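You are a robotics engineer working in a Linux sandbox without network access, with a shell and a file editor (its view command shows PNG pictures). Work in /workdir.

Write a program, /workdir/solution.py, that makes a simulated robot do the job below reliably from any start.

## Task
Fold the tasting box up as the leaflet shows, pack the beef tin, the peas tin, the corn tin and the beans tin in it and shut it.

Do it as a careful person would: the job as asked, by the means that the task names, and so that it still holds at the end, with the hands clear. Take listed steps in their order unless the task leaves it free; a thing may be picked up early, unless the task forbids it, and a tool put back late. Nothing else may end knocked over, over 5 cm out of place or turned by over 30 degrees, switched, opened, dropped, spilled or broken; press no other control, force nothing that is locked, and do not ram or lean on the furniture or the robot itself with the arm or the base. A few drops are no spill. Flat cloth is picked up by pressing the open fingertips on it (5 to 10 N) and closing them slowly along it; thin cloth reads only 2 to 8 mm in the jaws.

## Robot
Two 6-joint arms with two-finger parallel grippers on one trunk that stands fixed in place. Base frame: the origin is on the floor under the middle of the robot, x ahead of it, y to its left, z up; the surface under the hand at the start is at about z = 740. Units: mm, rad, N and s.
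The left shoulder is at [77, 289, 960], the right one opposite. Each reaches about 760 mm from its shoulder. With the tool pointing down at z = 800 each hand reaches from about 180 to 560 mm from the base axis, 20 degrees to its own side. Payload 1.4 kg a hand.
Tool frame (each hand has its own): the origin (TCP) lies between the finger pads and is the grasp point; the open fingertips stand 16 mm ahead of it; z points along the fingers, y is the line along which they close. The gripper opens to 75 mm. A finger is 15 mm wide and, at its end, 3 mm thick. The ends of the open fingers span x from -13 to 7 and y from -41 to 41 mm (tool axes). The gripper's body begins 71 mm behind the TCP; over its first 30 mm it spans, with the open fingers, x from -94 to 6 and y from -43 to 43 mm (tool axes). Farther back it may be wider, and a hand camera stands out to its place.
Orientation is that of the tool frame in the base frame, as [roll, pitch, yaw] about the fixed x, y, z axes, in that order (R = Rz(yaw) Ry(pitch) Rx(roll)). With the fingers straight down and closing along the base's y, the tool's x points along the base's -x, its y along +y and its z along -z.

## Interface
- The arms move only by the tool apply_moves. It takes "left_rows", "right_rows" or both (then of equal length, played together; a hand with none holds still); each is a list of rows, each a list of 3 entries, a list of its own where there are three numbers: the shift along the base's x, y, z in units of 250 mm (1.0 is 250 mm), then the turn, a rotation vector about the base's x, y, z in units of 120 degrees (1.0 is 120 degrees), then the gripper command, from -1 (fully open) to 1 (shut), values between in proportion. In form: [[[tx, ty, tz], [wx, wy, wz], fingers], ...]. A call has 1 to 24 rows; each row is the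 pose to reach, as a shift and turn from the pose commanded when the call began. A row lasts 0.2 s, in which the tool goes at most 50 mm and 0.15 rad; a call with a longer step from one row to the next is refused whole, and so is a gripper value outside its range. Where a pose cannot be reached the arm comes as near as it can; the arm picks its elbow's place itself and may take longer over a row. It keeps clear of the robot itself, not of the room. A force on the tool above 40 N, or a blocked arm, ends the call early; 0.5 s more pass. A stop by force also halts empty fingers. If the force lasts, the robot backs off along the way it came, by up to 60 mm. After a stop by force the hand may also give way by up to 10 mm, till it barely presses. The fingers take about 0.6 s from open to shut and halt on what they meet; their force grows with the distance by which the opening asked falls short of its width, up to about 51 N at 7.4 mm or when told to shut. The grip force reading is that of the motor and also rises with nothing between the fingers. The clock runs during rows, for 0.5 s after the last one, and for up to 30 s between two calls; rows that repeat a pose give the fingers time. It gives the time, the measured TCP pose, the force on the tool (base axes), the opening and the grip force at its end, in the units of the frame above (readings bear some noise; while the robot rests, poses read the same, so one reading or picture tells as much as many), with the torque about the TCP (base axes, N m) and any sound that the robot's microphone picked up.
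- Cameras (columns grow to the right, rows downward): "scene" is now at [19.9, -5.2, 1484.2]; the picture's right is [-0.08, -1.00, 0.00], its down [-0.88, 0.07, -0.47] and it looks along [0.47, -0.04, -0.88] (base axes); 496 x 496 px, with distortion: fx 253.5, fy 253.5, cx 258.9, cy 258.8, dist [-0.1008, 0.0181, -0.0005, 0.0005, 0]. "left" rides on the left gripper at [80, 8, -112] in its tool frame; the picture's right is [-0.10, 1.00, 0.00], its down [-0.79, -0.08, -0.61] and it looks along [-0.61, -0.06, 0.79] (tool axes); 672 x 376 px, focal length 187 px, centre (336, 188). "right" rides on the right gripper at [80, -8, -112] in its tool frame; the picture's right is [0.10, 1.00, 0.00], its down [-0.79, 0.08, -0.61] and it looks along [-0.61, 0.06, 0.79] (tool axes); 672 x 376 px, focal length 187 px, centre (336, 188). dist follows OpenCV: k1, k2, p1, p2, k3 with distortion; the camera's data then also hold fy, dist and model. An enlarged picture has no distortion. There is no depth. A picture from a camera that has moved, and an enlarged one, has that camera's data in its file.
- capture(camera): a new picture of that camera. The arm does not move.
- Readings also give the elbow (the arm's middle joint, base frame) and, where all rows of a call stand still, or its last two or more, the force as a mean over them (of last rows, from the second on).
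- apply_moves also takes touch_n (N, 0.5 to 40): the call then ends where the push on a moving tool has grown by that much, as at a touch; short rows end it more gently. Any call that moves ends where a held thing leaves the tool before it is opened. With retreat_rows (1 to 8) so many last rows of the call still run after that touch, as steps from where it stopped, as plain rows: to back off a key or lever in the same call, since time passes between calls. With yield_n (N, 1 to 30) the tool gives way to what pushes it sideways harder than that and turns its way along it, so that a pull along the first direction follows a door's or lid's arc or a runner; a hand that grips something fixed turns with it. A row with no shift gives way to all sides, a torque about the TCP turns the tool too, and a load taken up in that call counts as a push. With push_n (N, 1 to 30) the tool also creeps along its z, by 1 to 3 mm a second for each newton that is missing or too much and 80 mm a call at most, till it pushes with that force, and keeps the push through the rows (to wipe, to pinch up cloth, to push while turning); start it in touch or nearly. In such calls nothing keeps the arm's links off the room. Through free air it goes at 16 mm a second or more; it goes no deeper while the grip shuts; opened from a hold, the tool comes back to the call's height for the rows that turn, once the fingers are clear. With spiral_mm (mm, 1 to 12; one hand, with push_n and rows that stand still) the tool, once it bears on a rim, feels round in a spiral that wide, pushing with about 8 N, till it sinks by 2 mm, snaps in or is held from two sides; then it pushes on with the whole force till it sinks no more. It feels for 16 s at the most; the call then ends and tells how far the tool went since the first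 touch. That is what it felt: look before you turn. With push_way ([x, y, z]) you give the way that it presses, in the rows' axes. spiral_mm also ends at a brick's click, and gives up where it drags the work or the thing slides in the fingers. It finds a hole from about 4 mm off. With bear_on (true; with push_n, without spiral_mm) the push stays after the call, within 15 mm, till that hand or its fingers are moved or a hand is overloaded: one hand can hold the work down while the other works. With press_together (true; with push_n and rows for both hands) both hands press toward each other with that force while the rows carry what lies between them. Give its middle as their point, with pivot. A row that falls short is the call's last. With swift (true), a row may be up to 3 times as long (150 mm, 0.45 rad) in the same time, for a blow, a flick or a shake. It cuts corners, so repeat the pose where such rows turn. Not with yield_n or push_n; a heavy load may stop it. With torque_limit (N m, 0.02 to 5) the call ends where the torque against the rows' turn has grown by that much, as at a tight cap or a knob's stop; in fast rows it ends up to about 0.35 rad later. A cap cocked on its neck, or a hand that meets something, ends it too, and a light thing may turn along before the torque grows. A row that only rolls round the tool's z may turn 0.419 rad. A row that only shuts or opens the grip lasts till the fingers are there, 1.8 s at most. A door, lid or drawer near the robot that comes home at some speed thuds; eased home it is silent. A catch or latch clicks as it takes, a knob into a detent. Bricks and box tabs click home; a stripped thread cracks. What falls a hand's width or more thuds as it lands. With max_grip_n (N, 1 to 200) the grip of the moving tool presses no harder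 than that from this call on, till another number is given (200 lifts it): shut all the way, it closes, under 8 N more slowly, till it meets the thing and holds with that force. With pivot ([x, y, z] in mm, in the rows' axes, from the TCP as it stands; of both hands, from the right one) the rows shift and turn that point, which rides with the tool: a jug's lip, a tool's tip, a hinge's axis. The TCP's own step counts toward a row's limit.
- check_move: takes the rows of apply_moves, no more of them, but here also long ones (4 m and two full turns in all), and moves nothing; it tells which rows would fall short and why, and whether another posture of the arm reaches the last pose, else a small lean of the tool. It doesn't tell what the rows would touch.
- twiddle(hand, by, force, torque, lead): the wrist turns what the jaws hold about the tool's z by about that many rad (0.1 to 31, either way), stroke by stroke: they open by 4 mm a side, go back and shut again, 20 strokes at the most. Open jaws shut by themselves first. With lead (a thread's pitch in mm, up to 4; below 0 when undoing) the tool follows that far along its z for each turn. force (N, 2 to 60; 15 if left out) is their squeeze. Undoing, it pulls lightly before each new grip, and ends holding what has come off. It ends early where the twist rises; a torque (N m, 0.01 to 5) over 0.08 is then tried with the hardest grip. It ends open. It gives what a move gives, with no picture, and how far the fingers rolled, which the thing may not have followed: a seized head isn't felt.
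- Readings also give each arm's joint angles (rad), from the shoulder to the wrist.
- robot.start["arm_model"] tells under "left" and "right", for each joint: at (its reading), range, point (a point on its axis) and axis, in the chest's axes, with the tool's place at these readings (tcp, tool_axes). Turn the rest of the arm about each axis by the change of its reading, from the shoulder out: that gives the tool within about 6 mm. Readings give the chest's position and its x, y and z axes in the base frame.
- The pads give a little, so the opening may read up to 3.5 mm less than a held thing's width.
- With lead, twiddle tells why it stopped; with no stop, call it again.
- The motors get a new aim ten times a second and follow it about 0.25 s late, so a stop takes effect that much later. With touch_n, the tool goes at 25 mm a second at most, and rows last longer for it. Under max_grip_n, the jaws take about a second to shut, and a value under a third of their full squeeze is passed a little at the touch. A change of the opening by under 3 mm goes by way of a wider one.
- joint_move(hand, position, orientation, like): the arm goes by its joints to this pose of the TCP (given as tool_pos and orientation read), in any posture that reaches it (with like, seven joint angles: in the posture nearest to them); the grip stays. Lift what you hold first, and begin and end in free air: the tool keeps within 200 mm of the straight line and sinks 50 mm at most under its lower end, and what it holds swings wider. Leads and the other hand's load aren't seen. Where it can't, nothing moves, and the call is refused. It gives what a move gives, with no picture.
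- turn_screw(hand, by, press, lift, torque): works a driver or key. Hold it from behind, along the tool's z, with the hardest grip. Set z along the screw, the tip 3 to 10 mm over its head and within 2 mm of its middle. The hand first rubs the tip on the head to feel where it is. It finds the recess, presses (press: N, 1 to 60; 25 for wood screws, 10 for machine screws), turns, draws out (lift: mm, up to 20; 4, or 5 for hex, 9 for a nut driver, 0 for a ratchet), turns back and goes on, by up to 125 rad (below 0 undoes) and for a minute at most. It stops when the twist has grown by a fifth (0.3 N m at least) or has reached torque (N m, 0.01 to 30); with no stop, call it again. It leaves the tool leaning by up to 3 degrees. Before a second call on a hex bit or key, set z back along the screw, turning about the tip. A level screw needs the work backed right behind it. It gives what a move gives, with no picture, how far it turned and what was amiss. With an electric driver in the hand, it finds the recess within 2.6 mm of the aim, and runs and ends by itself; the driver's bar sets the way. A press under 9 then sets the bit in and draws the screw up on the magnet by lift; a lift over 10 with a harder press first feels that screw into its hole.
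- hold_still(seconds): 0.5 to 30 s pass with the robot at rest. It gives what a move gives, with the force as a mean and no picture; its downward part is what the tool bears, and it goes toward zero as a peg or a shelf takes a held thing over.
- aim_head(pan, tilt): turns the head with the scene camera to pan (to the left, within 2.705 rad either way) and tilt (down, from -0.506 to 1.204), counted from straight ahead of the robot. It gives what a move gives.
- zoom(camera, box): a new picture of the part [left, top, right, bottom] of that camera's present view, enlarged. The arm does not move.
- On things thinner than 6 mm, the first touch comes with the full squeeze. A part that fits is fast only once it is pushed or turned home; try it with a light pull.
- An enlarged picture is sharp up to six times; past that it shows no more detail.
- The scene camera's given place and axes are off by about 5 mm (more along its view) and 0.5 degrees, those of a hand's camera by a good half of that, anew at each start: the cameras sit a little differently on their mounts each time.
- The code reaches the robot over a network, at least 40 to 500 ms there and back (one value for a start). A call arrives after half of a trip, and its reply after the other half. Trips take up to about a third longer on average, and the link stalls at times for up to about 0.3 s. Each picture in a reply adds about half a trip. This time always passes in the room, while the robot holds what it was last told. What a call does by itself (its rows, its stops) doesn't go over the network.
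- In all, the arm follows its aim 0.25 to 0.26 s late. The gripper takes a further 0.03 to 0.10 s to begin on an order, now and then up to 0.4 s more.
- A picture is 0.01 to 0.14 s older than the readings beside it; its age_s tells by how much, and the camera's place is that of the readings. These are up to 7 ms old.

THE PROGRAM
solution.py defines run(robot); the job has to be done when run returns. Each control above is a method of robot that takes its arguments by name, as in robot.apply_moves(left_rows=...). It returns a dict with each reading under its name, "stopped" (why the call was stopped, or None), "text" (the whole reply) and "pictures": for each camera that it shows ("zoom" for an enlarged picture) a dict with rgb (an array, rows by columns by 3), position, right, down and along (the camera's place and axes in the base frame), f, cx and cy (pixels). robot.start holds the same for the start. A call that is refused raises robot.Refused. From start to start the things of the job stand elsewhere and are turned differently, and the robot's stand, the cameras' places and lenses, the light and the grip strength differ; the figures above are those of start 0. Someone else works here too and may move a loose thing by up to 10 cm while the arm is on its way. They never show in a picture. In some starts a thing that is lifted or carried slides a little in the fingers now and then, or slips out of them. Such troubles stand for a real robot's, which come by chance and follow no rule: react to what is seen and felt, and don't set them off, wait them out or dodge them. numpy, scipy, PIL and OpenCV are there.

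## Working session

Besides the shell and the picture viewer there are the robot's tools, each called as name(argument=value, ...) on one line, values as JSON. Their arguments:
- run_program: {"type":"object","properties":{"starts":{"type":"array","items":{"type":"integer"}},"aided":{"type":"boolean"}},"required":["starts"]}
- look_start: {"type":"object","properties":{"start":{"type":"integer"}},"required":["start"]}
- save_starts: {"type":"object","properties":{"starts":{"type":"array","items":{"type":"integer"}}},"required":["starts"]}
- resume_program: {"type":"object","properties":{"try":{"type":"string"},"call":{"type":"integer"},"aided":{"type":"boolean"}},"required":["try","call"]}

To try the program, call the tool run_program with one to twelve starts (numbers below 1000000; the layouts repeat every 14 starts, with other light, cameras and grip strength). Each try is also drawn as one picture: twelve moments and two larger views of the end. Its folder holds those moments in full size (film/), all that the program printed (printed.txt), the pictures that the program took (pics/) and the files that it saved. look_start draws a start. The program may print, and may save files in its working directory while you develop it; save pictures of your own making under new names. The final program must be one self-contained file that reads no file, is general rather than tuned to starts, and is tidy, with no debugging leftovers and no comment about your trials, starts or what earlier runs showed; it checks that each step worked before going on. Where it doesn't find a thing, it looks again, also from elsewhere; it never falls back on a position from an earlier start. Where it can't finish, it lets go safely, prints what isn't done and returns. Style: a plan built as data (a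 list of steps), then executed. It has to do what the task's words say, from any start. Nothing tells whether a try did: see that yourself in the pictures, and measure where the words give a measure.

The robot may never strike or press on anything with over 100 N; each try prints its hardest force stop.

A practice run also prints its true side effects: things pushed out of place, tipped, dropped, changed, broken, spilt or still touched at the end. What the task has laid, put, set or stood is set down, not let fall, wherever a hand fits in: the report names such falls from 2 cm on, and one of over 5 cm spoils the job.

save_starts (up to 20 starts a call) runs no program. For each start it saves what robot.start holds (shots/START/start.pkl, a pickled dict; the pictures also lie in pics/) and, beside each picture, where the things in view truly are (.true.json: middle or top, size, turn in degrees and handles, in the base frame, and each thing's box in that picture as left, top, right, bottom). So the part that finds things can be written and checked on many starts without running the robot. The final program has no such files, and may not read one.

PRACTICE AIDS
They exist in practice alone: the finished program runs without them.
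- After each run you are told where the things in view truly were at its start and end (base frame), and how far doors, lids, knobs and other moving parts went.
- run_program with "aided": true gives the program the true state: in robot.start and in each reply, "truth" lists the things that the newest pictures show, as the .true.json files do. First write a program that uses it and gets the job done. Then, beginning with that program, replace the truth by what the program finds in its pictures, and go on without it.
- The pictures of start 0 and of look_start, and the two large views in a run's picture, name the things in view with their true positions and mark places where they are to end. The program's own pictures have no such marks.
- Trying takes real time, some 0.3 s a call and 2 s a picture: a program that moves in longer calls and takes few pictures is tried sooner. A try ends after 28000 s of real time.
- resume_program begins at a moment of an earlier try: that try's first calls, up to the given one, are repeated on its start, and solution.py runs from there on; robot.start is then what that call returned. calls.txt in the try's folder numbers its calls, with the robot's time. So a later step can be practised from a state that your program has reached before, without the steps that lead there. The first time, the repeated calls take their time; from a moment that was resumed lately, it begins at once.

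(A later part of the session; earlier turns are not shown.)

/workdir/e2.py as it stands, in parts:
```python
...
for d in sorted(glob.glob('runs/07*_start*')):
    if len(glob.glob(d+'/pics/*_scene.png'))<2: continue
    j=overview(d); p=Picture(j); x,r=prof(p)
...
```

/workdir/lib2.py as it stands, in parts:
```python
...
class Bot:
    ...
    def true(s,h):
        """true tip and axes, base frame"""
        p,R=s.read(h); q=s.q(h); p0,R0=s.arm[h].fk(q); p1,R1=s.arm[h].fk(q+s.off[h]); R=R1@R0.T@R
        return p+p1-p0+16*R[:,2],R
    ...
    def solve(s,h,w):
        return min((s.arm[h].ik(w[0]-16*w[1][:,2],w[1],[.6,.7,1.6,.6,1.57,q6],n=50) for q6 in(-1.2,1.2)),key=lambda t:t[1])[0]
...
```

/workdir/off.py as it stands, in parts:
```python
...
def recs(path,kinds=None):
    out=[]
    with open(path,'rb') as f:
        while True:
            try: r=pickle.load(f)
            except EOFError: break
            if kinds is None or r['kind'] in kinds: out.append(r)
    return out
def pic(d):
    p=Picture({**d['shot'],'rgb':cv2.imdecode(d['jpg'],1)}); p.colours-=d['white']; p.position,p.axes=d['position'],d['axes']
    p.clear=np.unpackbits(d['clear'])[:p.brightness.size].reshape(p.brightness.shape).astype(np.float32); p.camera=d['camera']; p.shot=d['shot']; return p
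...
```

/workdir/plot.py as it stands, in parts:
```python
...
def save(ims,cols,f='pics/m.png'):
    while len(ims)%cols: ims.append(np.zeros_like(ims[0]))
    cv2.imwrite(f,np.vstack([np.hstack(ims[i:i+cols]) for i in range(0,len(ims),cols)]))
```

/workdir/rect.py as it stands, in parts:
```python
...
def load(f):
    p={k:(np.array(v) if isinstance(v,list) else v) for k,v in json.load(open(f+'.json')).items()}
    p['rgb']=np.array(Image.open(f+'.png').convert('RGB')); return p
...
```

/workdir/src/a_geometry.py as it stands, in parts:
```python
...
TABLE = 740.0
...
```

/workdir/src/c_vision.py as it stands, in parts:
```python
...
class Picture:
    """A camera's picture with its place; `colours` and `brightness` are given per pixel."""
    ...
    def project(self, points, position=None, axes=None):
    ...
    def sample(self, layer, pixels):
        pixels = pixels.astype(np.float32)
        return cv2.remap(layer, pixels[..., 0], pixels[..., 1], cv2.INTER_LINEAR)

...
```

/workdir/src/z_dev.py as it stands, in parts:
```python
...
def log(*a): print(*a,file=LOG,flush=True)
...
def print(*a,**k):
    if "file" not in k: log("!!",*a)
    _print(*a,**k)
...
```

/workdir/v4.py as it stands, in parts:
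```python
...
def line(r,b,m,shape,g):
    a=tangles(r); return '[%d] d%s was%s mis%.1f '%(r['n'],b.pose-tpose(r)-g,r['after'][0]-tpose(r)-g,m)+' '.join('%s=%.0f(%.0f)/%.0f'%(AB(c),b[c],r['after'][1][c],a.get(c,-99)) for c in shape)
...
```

```bash
cd /workdir && for r in 077_start47 077_start54 081_start57; do echo "#### $r"; grep -v "take_beari\|park:\|withdraw" runs/$r/log.txt | awk '/=== fold in the left back ear/{p=1} /=== raise the front/{p=0} p' | grep -v "hold_down\|free_hand" | cut -c1-150 | head -32; done
```

```text
#### 077_start47
=== fold in the left back ear (call 512, 1355 s real, 621 s robot)
[519] SEE [432.8,-3.0,-1.9] d[-8.2,4.0,0.1] mis0.6  2s
[521] fold_back_:1206 l p[-159,102,92] e[-1,-1,6] F[-1,-1,1] o20 |
[523] fold_back_:1207 l p[-136,93,34] e[-7,-9,24] F[-9,-5,28] o20 |
[525] fold_back_:1208 l p[-74,47,20] e[0,5,0] F[-1,-1,0] o30 | LS=89 LBE=-9
[527] fold_back_:1210 l p[-88,33,17] e[-3,-3,-3] F[2,7,-2] o7 |
[529] fold_back_:1211 l p[-85,37,21] e[0,1,1] F[-2,-7,1] o50 | LS=83
[531] fold_back_:1212 l p[-82,41,86] e[3,5,-4] F[0,-1,-2] o50 | box[441,-5,-2]
[542] SEE [432.8,-1.2,-1.7] d[-8.2,3.8,0.3] mis0.5 LS=85/83 LBE=-10/-9 7s
[549] SEE [432.5,-1.5,-1.9] d[-8.5,3.5,0.1] mis0.5  2s
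[551] fold_back_:1206 l p[-160,106,88] e[-2,3,3] F[-1,-8,-1] o21 |
[553] fold_back_:1207 l p[-131,108,14] e[-2,5,3] F[-2,-5,2] o21 |
[555] fold_back_:1208 l p[-75,49,19] e[-1,7,-1] F[1,5,-1] o30 | LS=90 LBE=134
[557] fold_back_:1210 l p[-85,39,20] e[0,3,0] F[-4,-7,-2] o7 | LBE=172
[559] fold_back_:1211 l p[-84,39,20] e[1,3,0] F[-2,-5,0] o50 | LS=80 LBE=139
[561] fold_back_:1212 l p[-82,42,87] e[3,6,-3] F[1,2,-2] o50 | LS=76 LBE=96
[572] SEE [432.0,0.5,-1.4] d[-8.0,4.5,0.6] mis0.6 LS=78/76 LBE=94/94 5s
#### 077_start54
=== fold in the left back ear (call 556, 1339 s real, 662 s robot)
[563] SEE [421.8,-1.5,-6.4] d[-0.2,0.5,-0.4] mis0.4  2s
[565] fold_back_:1206 l p[-159,103,87] e[-2,0,2] F[0,-7,0] o20 |
[567] fold_back_:1207 l p[-134,93,27] e[-5,-10,16] F[-4,-7,20] o20 |
[569] fold_back_:1208 l p[-75,40,20] e[-1,-2,0] F[2,6,0] o30 | LS=90 LBE=17
[571] fold_back_:1210 l p[-87,33,18] e[-2,-3,-2] F[0,0,0] o7 | LS=88
[573] fold_back_:1211 l p[-85,36,21] e[0,0,1] F[-1,-4,0] o50 | LS=81
[575] fold_back_:1212 l p[-83,41,87] e[2,5,-3] F[0,0,0] o50 |
[586] SEE [421.2,0.8,-6.2] d[-0.8,0.8,-0.2] mis0.4 LS=83/81 LBE=16/17 5s
[593] SEE [421.5,0.5,-6.4] d[-0.5,0.5,-0.4] mis0.4  3s
[595] fold_back_:1206 l p[-158,102,84] e[0,-1,-1] F[0,-4,-1] o20 |
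[597] fold_back_:1207 l p[-132,103,17] e[-2,0,6] F[-2,-5,6] o20 |
[599] fold_back_:1208 l p[-76,47,21] e[-2,5,1] F[0,6,4] o30 | LS=92 LBE=129
[601] fold_back_:1210 l p[-85,41,17] e[0,5,-3] F[0,2,0] o11 | LS=87 LBE=168 box[422,2,-6] STOP stopped in row 5 (left hand): the held thing left the t
[603] fold_back_:1210 l p[-85,40,17] e[0,4,-3] F[-3,-8,-4] o8 | LS=90 LBE=172
[605] fold_back_:1211 l p[-85,38,20] e[0,2,0] F[-1,-3,0] o50 | LS=80 LBE=141
[607] fold_back_:1212 l p[-84,41,86] e[1,5,-4] F[2,5,-1] o50 | LS=75 LBE=100
[618] SEE [421.2,4.5,-6.0] d[-0.8,1.5,-0.0] mis0.5 LS=78/75 LBE=97/97 4s
#### 081_start57
=== fold in the left back ear (call 534, 1153 s real, 705 s robot)
[541] SEE [420.2,-4.2,-2.4] d[-4.8,-8.2,-0.4] mis0.8  2s
[543] fold_back_:1204 l p[-159,100,87] e[-1,-2,2] F[-2,-6,0] o20 | box[425,5,-2]
[545] fold_back_:1205 l p[-130,98,17] e[-1,-5,7] F[-1,-8,6] o20 |
[547] fold_back_:1206 l p[-76,39,18] e[-3,-3,-2] F[2,7,-2] o30 | LS=88 LBE=4
[549] fold_back_:1208 l p[-88,33,18] e[-3,-3,-2] F[2,6,-2] o7 |
[551] fold_back_:1209 l p[-86,35,19] e[-1,-1,-1] F[1,0,0] o50 |
[553] fold_back_:1210 l p[-83,42,86] e[2,6,-4] F[0,0,-1] o50 |
[564] SEE [420.2,-2.5,-2.2] d[-3.8,-8.5,-0.2] mis0.7 LS=88/87 LBE=4/4 5s
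[571] SEE [420.2,-2.8,-2.4] d[-3.8,-8.8,-0.4] mis0.7  3s
[573] fold_back_:1204 l p[-159,103,87] e[-1,0,1] F[-1,-6,1] o20 | box[424,7,-2]
[575] fold_back_:1205 l p[-130,100,14] e[-1,-3,3] F[0,-1,1] o20 |
[577] fold_back_:1206 l p[-76,38,18] e[-2,-4,-2] F[2,5,-1] o30 | LBE=13
[579] fold_back_:1208 l p[-88,33,17] e[-3,-3,-3] F[3,7,-2] o6 | LS=90
[581] fold_back_:1209 l p[-87,34,17] e[-2,-2,-3] F[2,6,-2] o50 | LS=87
[583] fold_back_:1210 l p[-83,42,85] e[2,6,-5] F[0,1,-1] o50 |
[594] SEE [420.2,-0.8,-2.1] d[-3.8,-8.8,-0.1] mis0.7 LS=88/87 LBE=13/13 6s
[601] SEE [420.2,-0.8,-2.3] d[-3.8,-8.8,-0.3] mis0.7  3s
[603] fold_back_:1204 l p[-158,102,87] e[0,0,1] F[-1,-7,-1] o20 | box[424,9,-2]
[605] fold_back_:1205 l p[-130,100,14] e[-1,-3,3] F[-1,-6,1] o20 |
[607] fold_back_:1206 l p[-76,39,17] e[-2,-3,-3] F[2,7,-2] o30 |
[609] fold_back_:1208 l p[-88,34,17] e[-3,-2,-3] F[3,5,-2] o6 | LS=90
[611] fold_back_:1209 l p[-86,33,18] e[-1,-3,-2] F[-1,-1,-2] o50 | LS=87
[613] fold_back_:1210 l p[-85,39,86] e[0,3,-4] F[-1,-1,-2] o50 |
[624] SEE [420.0,1.0,-1.9] d[-4.0,-9.0,0.1] mis0.7 LS=88/87 LBE=13/14 5s
!! Not done: fold in the left back ear; raise the front wall; roll the inner wall down into its slots; fold the lid's right wing; fold the lid's left 
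spent {'apply_moves': 908, 'joint_move': 40, 'aim_head': 2, 'capture': 78, 'zoom': 51} cpu 94
END call 624, 1470 s real {'RFE': 71, 'RS': 82, 'RBE': 95, 'LFE': 70, 'LS': 87, 'FW': 0, 'WT': 0, 'IW': 0, 'LBE': 14, 'LW': 1, 'BW': 0, 'LID': 0, 'TK'
```

```bash
cd /workdir && cat > s3.py <<'E'
import re,glob,sys
for pat in sys.argv[1:]:
  for f in sorted(glob.glob('runs/%s_start*/log.txt'%pat)):
    ang={}; step=''; k=0; out=''
    for l in open(f):
        if l.startswith('==='): step=l[4:].split(' (')[0]; k=0
        if 'SEE' in l: new={a:int(t) for a,s,t in re.findall(r' ([A-Z]+)=(-?\d+)/(-?\d+)',l)}
        else: new={a:int(v) for a,v in re.findall(r' ([A-Z]+)=(-?\d+)',l)}
        h='L' if 'left' in step else 'R'
        if 'back ear' in step and 'fold_back_' in l:
            k+=1
            if k==1: pre=(ang.get(h+'S'),ang.get(h+'BE',0))
            if k==2: ent=re.search(r'e\[.*?\] F\[.*?\]',l).group(0); after=(new.get(h+'S'),new.get(h+'BE'))
        ang.update(new)
        if 'back ear' in step and 'SEE' in l and k>2:
            ez=int(re.search(r'e\[-?\d+,-?\d+,(-?\d+)',ent).group(1))
            out+=' | %s s%d e%d ez%d%s'%(h,*pre,ez,'' if ang[h+'BE']>55 else ' MISS'); k=0
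    print(f[5:16],out)
E
python3 s3.py 077 081
```

```text
077_start44  | R s76 e-8 ez2 | L s74 e-8 ez3
077_start45  | R s78 e-8 ez3 | L s81 e-21 ez2
077_start46  | R s82 e-28 ez4 | L s76 e-6 ez2
077_start47  | R s79 e-21 ez2 | L s78 e-13 ez24 MISS | L s83 e-9 ez3
077_start48  | R s80 e-24 ez3 | L s74 e-8 ez2
077_start49  | R s75 e-8 ez2 | L s74 e-9 ez3
077_start50  | R s78 e-11 ez4 | L s79 e-15 ez2
077_start51  | R s77 e-9 ez4 | L s79 e-15 ez2
077_start52  | R s75 e-10 ez2 | L s76 e-12 ez3
077_start53  | R s79 e-12 ez3 | L s79 e-17 ez3
077_start54  | R s79 e-21 ez2 | L s76 e-9 ez16 MISS | L s81 e17 ez6
077_start55  | R s75 e-9 ez3 | L s75 e-9 ez3
081_start56  | R s80 e-20 ez2 | L s81 e-17 ez0
081_start57  | R s82 e-27 ez2 | L s81 e-18 ez7 MISS | L s87 e4 ez3 MISS | L s87 e13 ez3 MISS
081_start58  | R s75 e-9 ez5 | L s77 e-14 ez3
081_start59  | R s79 e-12 ez4 | L s81 e-18 ez3
081_start61  | R s78 e-17 ez3 | L s80 e-17 ez6 MISS | L s85 e7 ez1
081_start63  | R s77 e-10 ez2 | L s75 e-12 ez1
081_start64  | R s78 e-13 ez3 | L s82 e-22 ez4
081_start65  | R s74 e-8 ez2 | L s79 e-16 ez3
081_start66  | R s78 e-16 ez2 | L s77 e-14 ez3
081_start67  | R s80 e-18 ez2 | L s80 e-17 ez3
081_start68  | R s81 e-24 ez4 | L s78 e-10 ez15
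081_start69  | R s76 e-10 ez3 | L s81 e-29 ez2
```

```bash
cd /workdir && ls shots | head -30 | tr '\n' ' '; python3 - <<'E'
import json,glob
for s in range(14):
    f=glob.glob(f'shots/{s}/pics/*scene*.true.json')
    if not f: continue
    t=json.load(open(f[0])); t=t if isinstance(t,list) else t.get('things',t)
    print(s,[(x['name'],[round(c) for c in x.get('centre',x.get('top',[]))],x.get('size'),x.get('yaw')) for x in t if 'tasting' not in x['name'] and 'tin' not in x['name']])
E
```

```text
0 1 10 11 12 13 2 3 4 5 6 7 8 9 0 []
1 []
2 []
3 []
4 []
5 []
6 []
7 []
8 []
9 []
10 []
11 []
12 []
13 []
```

```bash
cd /workdir && ls runs/081_start57 runs/081_start57/film; ls runs/081_start57/pics | tail -12
```

```text
runs/081_start57:
calls.txt
film
film.png
log.txt
pics
printed.txt
rec.pkl
solution.py
state.pkl

runs/081_start57/film:
00_0s.png
01_35s.png
02_59s.png
03_100s.png
04_158s.png
05_197s.png
06_277s.png
07_345s.png
08_478s.png
09_661s.png
10_733s.png
11_833s.png
588_zoom.json
588_zoom.png
612_zoom.json
612_zoom.png
619_zoom.json
619_zoom.png
643_zoom.json
643_zoom.png
650_zoom.json
650_zoom.png
674_zoom.json
674_zoom.png
```

```bash
cd /workdir && cat off.py | head -40; python3 - <<'E'
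import pickle,numpy as np,cv2
from PIL import Image
ims=[]
for s in (1,5,12,0,3,7):
    st=pickle.load(open(f'shots/{s}/start.pkl','rb'))
    im=st['pictures']['scene']['rgb'][20:330,40:480].copy()
    cv2.putText(im,str(s),(5,25),0,1,(255,0,0),2); ims.append(im)
Image.fromarray(np.vstack([np.hstack(ims[:3]),np.hstack(ims[3:])])).save('pics/lay.png')
E
```

```text
# offline helpers
import pickle,glob,numpy as np,cv2
src=''.join(open(f).read() for f in sorted(glob.glob('/workdir/src/[a-y]_*.py')))
exec(src,globals())
np.set_printoptions(precision=1,suppress=True,linewidth=170)
def recs(path,kinds=None):
    out=[]
    with open(path,'rb') as f:
        while True:
            try: r=pickle.load(f)
            except EOFError: break
            if kinds is None or r['kind'] in kinds: out.append(r)
    return out
def pic(d):
    p=Picture({**d['shot'],'rgb':cv2.imdecode(d['jpg'],1)}); p.colours-=d['white']; p.position,p.axes=d['position'],d['axes']
    p.clear=np.unpackbits(d['clear'])[:p.brightness.size].reshape(p.brightness.shape).astype(np.float32); p.camera=d['camera']; p.shot=d['shot']; return p
def tpose(r):
    b=r['truth']['tasting box']; return np.array([*b['centre'][:2],(b['yaw']+270)%360-180])
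def tangles(r): return {n:t['now'] for n,t in r['truth'].items() if 'now' in t and n in PANELS}
def overlay(p,b,colour=(0,0,255)):
    im=np.ascontiguousarray(p.shot_rgb if hasattr(p,'shot_rgb') else np.clip(p.rgb,0,255).astype(np.uint8))
    card,_=draw_box(p,b); cs,_=cv2.findContours(np.uint8(card>127),cv2.RETR_LIST,cv2.CHAIN_APPROX_NONE)
    im[p.clear==0]//=2; cv2.drawContours(im,cs,-1,colour,1); return im
def show(ims,path='pics/m.png'):
    from PIL import Image
    h=max(i.shape[0] for i in ims); Image.fromarray(np.hstack([np.pad(i if i.ndim==3 else np.dstack([i]*3),((0,h-i.shape[0]),(0,4),(0,0))) for i in ims])).save(path)
```

View /workdir/pics/lay.png

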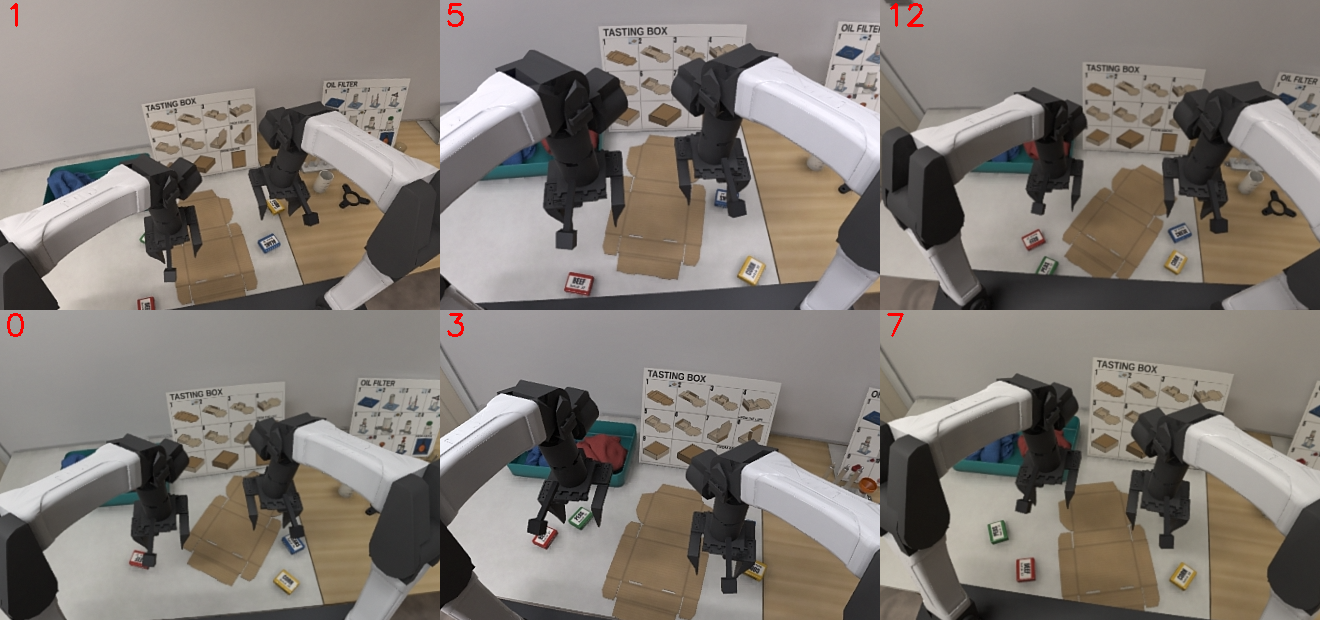

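```bash
cd /workdir && ls runs/081_start57/pics | head -8; ls runs | tail -30 | tr '\n' ' '; cat > b1.py <<'E'
from off import *
import json,os
from PIL import Image
ims=[]
for lay in range(14):
    ds=[d for d in sorted(glob.glob('runs/0[78]*_start*')) if int(d.split('start')[1])%14==lay and glob.glob(d+'/pics/*_scene.png')]
    if not ds: print(lay,'none'); continue
    d=ds[-1]; f=sorted(glob.glob(d+'/pics/*_scene.png')); f=f[1] if f[0].endswith('000_scene.png') and len(f)>1 else f[0]
    j=json.load(open(f[:-4]+'.json')); j['rgb']=np.array(Image.open(f).convert('RGB'))
    p=Picture(j)
    x,y=np.meshgrid(np.arange(800,450,-1.5),np.arange(450,0,-1.5),indexing='ij')
    g=np.stack([x,y,np.full(x.shape,TABLE+70)],-1)
    im=np.clip(p.sample(p.rgb,p.project(g)),0,255).astype(np.uint8)
    for X in (500,600,700): cv2.line(im,(0,int((800-X)/1.5)),(300,int((800-X)/1.5)),(255,255,0),1)
    for Y in (100,200,300): cv2.line(im,(int((450-Y)/1.5),0),(int((450-Y)/1.5),240),(255,255,0),1)
    cv2.putText(im,str(lay),(5,225),0,0.8,(255,0,0),2); ims.append(im); print(lay,f)
while len(ims)%5: ims.append(ims[0]*0)
Image.fromarray(np.vstack([np.hstack(ims[i:i+5]) for i in range(0,len(ims),5)])).save('pics/m.png')
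E
python3 b1.py
```

```text
000_left.json
000_left.png
000_right.json
000_right.png
000_scene.json
000_scene.png
007_scene.json
007_scene.png
074_start41 075_start28 076_start28 077_start44 077_start45 077_start46 077_start47 077_start48 077_start49 077_start50 077_start51 077_start52 077_start53 077_start54 077_start55 078_start46 079_start49 080_start49 081_start56 081_start57 081_start58 081_start59 081_start61 081_start63 081_start64 081_start65 081_start66 081_start67 081_start68 081_start69 0 runs/081_start56/pics/007_scene.png
1 runs/081_start57/pics/007_scene.png
2 runs/081_start58/pics/007_scene.png
3 runs/081_start59/pics/007_scene.png
4 runs/078_start46/pics/000_scene.png
5 runs/081_start61/pics/007_scene.png
6 runs/077_start48/pics/007_scene.png
7 runs/081_start63/pics/007_scene.png
8 runs/081_start64/pics/007_scene.png
9 runs/081_start65/pics/007_scene.png
10 runs/081_start66/pics/007_scene.png
11 runs/081_start67/pics/007_scene.png
12 runs/081_start68/pics/007_scene.png
13 runs/081_start69/pics/007_scene.png
```

View /workdir/pics/m.png

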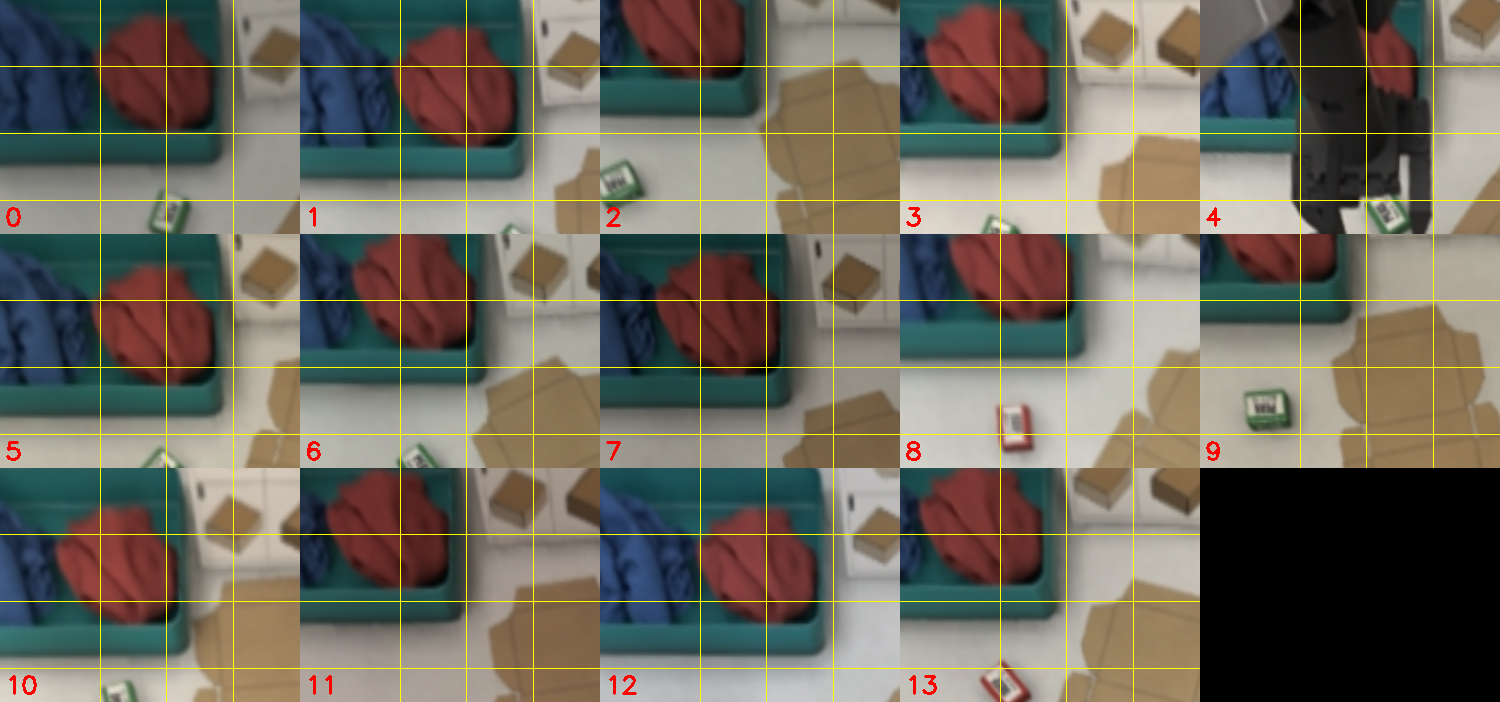

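```bash
cd /workdir && for r in 077_start47 077_start54 077_start52 081_start61 081_start68 081_start66 081_start56 081_start58 081_start63; do echo "#### $r"; awk '/=== fold the lid.s left wing/{p=1} /=== raise the back/{p=0} p' runs/$r/log.txt | grep "SEE\|touch_down.* l p\|fold_flap.* l p" | cut -c1-110 | awk '/SEE/{s=$0} /fold_flap/&&!d{print s; d=1} d&&n++<6'; done
```

```text
#### 077_start47
[886] SEE [323.0,0.2,-0.7] d[-7.0,4.2,0.3] mis0.4 LW=0/9 1s
[888] fold_flap:1154 l p[-115,190,70] e[0,-2,3] F[0,0,2] o38 | RW=98
[890] touch_down:1105 l p[-113,192,17] e[0,0,2] F[0,0,1] o38 |
[892] touch_down:1106 l p[-113,191,8] e[-1,-1,1] F[0,0,2] o38 |
[894] touch_down:1107 l p[-113,191,6] e[0,-1,-1] F[-2,-1,5] o38 |
[896] fold_flap:1156 l p[-97,191,4] e[-19,-1,-2] F[-10,-6,7] o39 |
[898] fold_flap:1157 l p[-85,191,24] e[-37,-1,-10] F[-14,-3,5] o39 | LW=43
#### 077_start54
[934] SEE [330.5,6.5,-2.6] d[0.5,1.5,-0.6] mis0.4 LW=0/10 2s
[936] fold_flap:1154 l p[-118,190,68] e[-3,-2,2] F[0,0,2] o38 |
[938] touch_down:1105 l p[-115,191,17] e[-3,-1,3] F[0,0,1] o38 |
[940] touch_down:1106 l p[-115,191,8] e[-2,-1,1] F[-1,-4,2] o38 |
[942] touch_down:1107 l p[-115,191,5] e[-2,-1,-1] F[-1,-1,8] o38 |
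[944] fold_flap:1156 l p[-96,192,4] e[-17,0,-3] F[-8,-4,6] o38 |
[946] fold_flap:1157 l p[-85,192,22] e[-37,0,-12] F[-13,0,4] o38 | LW=38
#### 077_start52
[861] SEE [323.0,0.5,-1.0] d[-1.0,-0.5,0.0] mis0.4 LW=0/10 1s
[863] fold_flap:1154 l p[-116,191,70] e[-1,-1,3] F[-1,0,2] o38 |
[865] touch_down:1105 l p[-114,191,17] e[-2,-1,2] F[-1,0,1] o38 |
[867] touch_down:1106 l p[-114,191,9] e[-1,-1,2] F[0,0,1] o38 |
[869] touch_down:1107 l p[-113,191,6] e[-1,-1,-1] F[-2,-5,5] o38 |
[871] fold_flap:1156 l p[-97,191,4] e[-18,-1,-3] F[-10,-5,9] o38 |
[873] fold_flap:1157 l p[-86,191,23] e[-37,-1,-12] F[-13,-3,5] o39 | LW=41
#### 081_start61
[851] SEE [335.5,-1.5,-1.2] d[-1.5,-0.5,-0.2] mis0.4 LW=0/10 2s
[853] fold_flap:1149 l p[-117,192,68] e[-2,0,1] F[0,1,2] o38 | RW=96
[855] touch_down:1097 l p[-115,191,17] e[-3,-1,2] F[-2,0,1] o38 |
[857] touch_down:1098 l p[-115,191,9] e[-3,-1,2] F[0,-3,1] o38 |
[859] touch_down:1099 l p[-115,191,5] e[-3,-1,-2] F[-2,1,8] o38 |
[861] fold_flap:1151 l p[-98,191,4] e[-20,-1,-3] F[-10,-5,7] o39 |
[863] fold_flap:1152 l p[-83,192,27] e[-35,0,-7] F[-13,-3,6] o39 | LW=50
#### 081_start68
[872] SEE [337.8,0.0,-0.5] d[-0.2,4.0,-0.5] mis0.4 LW=0/10 2s
[874] fold_flap:1149 l p[-117,191,70] e[-2,-1,3] F[0,0,1] o38 |
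[876] touch_down:1097 l p[-114,193,18] e[-2,1,3] F[0,0,2] o38 | RW=97
[878] touch_down:1098 l p[-114,192,10] e[-2,0,3] F[-1,-1,2] o38 |
[880] touch_down:1099 l p[-114,191,4] e[-2,-1,-3] F[-2,-2,6] o38 |
[882] fold_flap:1151 l p[-97,191,3] e[-18,-1,-4] F[-10,-5,6] o38 |
[884] fold_flap:1152 l p[-84,191,24] e[-35,-1,-11] F[-13,-3,5] o38 | LW=44
#### 081_start66
[837] SEE [336.2,2.0,-0.9] d[-4.8,0.0,0.1] mis0.4 LW=0/10 2s
[839] fold_flap:1149 l p[-117,191,69] e[-2,-1,2] F[0,-1,2] o38 |
[841] touch_down:1097 l p[-115,192,17] e[-2,0,2] F[0,-2,1] o38 |
[843] touch_down:1098 l p[-115,192,10] e[-2,0,3] F[0,-1,1] o38 |
[845] touch_down:1099 l p[-114,192,5] e[-1,0,-1] F[-1,-1,6] o38 |
[847] fold_flap:1151 l p[-96,192,4] e[-17,0,-3] F[-9,-6,7] o38 |
[849] fold_flap:1152 l p[-84,192,24] e[-36,0,-10] F[-15,-4,4] o39 | LW=43
#### 081_start56
[838] SEE [336.8,-1.0,-1.0] d[2.8,5.0,0.0] mis0.6 LW=0/9 3s
[840] fold_flap:1149 l p[-117,192,70] e[-2,0,3] F[0,0,1] o38 | RW=95
[842] touch_down:1097 l p[-114,192,16] e[-2,0,2] F[-1,-2,1] o38 |
[844] touch_down:1098 l p[-114,193,9] e[-2,1,2] F[0,0,2] o38 |
[846] touch_down:1099 l p[-114,192,4] e[-2,0,-3] F[-1,1,7] o38 |
[848] fold_flap:1151 l p[-97,192,3] e[-18,0,-4] F[-9,-5,8] o39 |
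[850] fold_flap:1152 l p[-84,192,22] e[-36,0,-12] F[-13,-3,3] o39 | LW=44
#### 081_start58
[854] SEE [337.0,2.5,-1.2] d[-1.0,0.5,-0.2] mis0.3 LW=0/10 2s
[856] fold_flap:1149 l p[-118,192,68] e[-3,0,1] F[0,0,1] o38 | RW=91
[858] touch_down:1097 l p[-115,193,16] e[-2,1,1] F[0,0,1] o38 |
[860] touch_down:1098 l p[-114,192,9] e[-2,0,2] F[0,-2,2] o38 |
[862] touch_down:1099 l p[-114,192,6] e[-1,0,-1] F[-2,-1,7] o38 |
[864] fold_flap:1151 l p[-97,192,4] e[-18,0,-3] F[-10,-6,7] o39 |
[866] fold_flap:1152 l p[-85,192,24] e[-36,0,-10] F[-14,-4,4] o39 | LW=44
#### 081_start63
[836] SEE [338.2,6.0,-2.3] d[-2.8,-7.0,-0.3] mis0.5 LW=0/9 2s
[838] fold_flap:1149 l p[-117,191,70] e[-2,-1,3] F[0,0,1] o38 | RW=93
[840] touch_down:1097 l p[-114,192,17] e[-2,0,2] F[0,1,2] o38 |
[842] touch_down:1098 l p[-113,193,11] e[-1,1,4] F[0,-2,3] o38 |
[844] touch_down:1099 l p[-111,195,6] e[2,3,-1] F[0,-5,6] o38 |
[846] fold_flap:1151 l p[-97,194,5] e[-18,2,-2] F[-9,-5,8] o39 |
[848] fold_flap:1152 l p[-85,194,24] e[-37,2,-10] F[-14,-3,4] o39 | LW=41
```

```bash
cd /workdir && cat > b2.py <<'E'
from off import *
import json
from PIL import Image
# enlarged look at the basket corner, with edges measured along x
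ims=[]
for d in ('081_start57','081_start61','081_start68','081_start66'):
    r=recs(f'runs/{d}/rec.pkl',('cal',))[0]
    st=pickle.load(open(f'runs/{d}/state.pkl','rb')); print(d,'edge',st['edge'])
    for i in (5+0,6):
        p=pic(r['pics'][i]); ims.append(np.clip(p.rgb,0,255).astype(np.uint8)); print(p.camera,p.position)
Image.fromarray(np.vstack([np.hstack(ims[i:i+2]) for i in (0,2)])).save('pics/m.png')
for f in sorted(glob.glob('runs/081_start*/state.pkl')): print(int(f.split('start')[1][:2])%14,pickle.load(open(f,'rb'))['edge'],end='; ')
E
python3 b2.py
```

```text
081_start57 edge 198.0
left [414.6 130.2 898.4]
left [493.5 122.3 955.9]
081_start61 edge 192.0
left [415.5 143.8 899.5]
left [493.  134.5 956.5]
081_start68 edge 186.0
left [415.9 135.2 898. ]
left [492.8 126.5 956.5]
081_start66 edge 189.0
left [415.5 177.7 899.2]
left [493.4 169.4 956.7]
0 186.0; 1 198.0; 2 249.0; 3 189.0; 5 192.0; 7 195.0; 8 240.0; 9 291.0; 10 189.0; 11 195.0; 12 186.0; 13 195.0; 
```

View /workdir/pics/m.png

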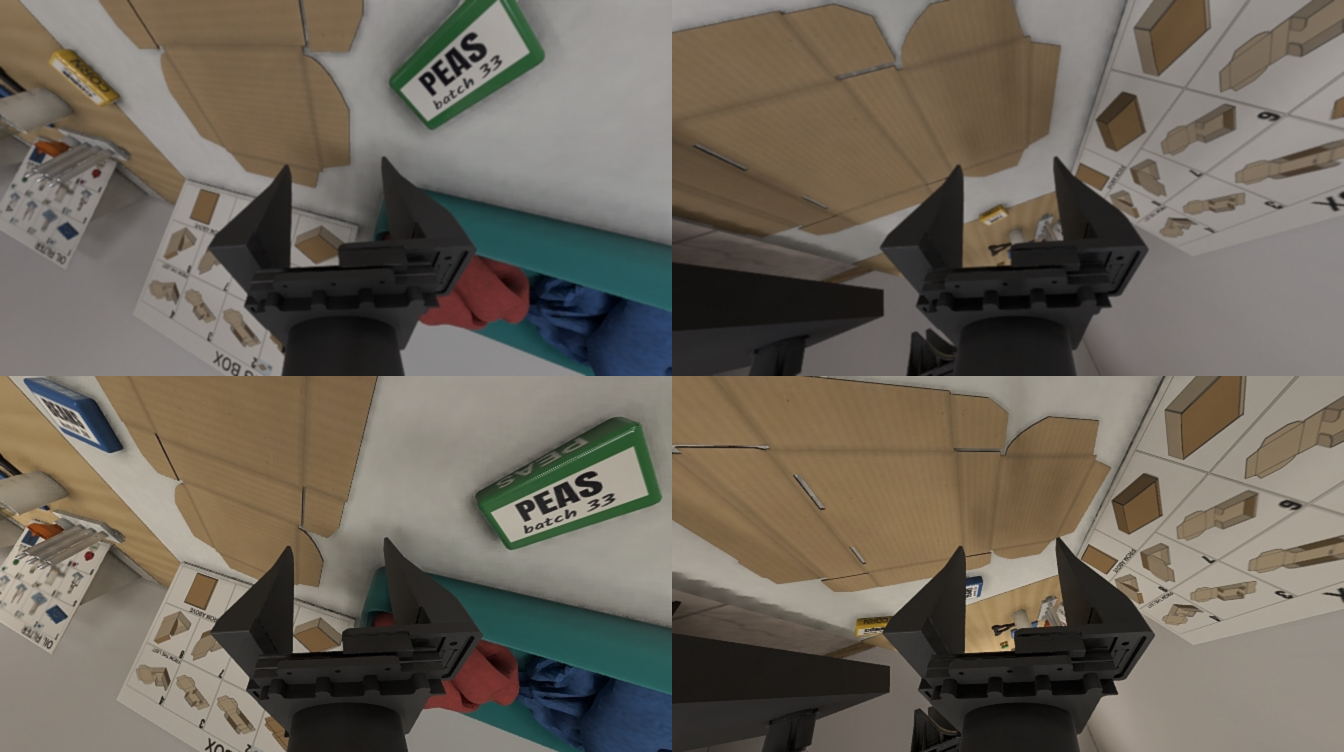

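```bash
cd /workdir && cat > b3.py <<'E'
from off import *
import json
from PIL import Image
for d in ('081_start57','081_start61','081_start68','081_start66','081_start56'):
    r=recs(f'runs/{d}/rec.pkl',('cal',))[0]
    f=sorted(glob.glob(f'runs/{d}/pics/*_scene.png'))[1]; j=json.load(open(f[:-4]+'.json')); j['rgb']=np.array(Image.open(f).convert('RGB')); head=Picture(j)
    hand=pic(r['pics'][5])
    out=[]
    for p in (head,hand):
        x=np.arange(500,720,0.5); g=np.stack([x,x*0+310,x*0+TABLE],-1)[None]
        c=p.sample(p.rgb,p.project(g))[0]; teal=(c[:,1]>1.6*c[:,0])&(c[:,1]>0.85*c[:,2])&(c[:,1]>25)
        first=x[teal.argmax()]
        x2=np.arange(500,1000,0.5); g=np.stack([x2,x2*0+310,x2*0+TABLE],-1)[None]; c=p.sample(p.rgb,p.project(g))[0]
        ok=(c[:,1]>1.6*c[:,0])&(c[:,1]>0.85*c[:,2])&(c[:,1]>25); i=ok.argmax(); k=i+np.argmin(ok[i:])
        out.append((x2[i],x2[k],p.position))
    (a0,a1,pa),(b0,b1,pb)=out
    # rim: intersect the two rays in the x-z plane
    A=np.array([[a1-pa[0],-(b1-pb[0])],[TABLE-pa[2],-(TABLE-pb[2])]]); t=np.linalg.solve(A,[pb[0]-pa[0],pb[2]-pa[2]])
    print(d,'foot',a0,b0,'rim x %.0f h %.0f'%(pa[0]+t[0]*(a1-pa[0]),pa[2]+t[0]*(TABLE-pa[2])-TABLE))
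E
python3 b3.py
```

```text
081_start57 foot 591.5 590.0 rim x 662 h 15
081_start61 foot 587.5 600.0 rim x 629 h 43
081_start68 foot 578.0 601.0 rim x 629 h 44
081_start66 foot 578.0 579.5 rim x 569 h 64
081_start56 foot 616.5 630.0 rim x 654 h 48
```

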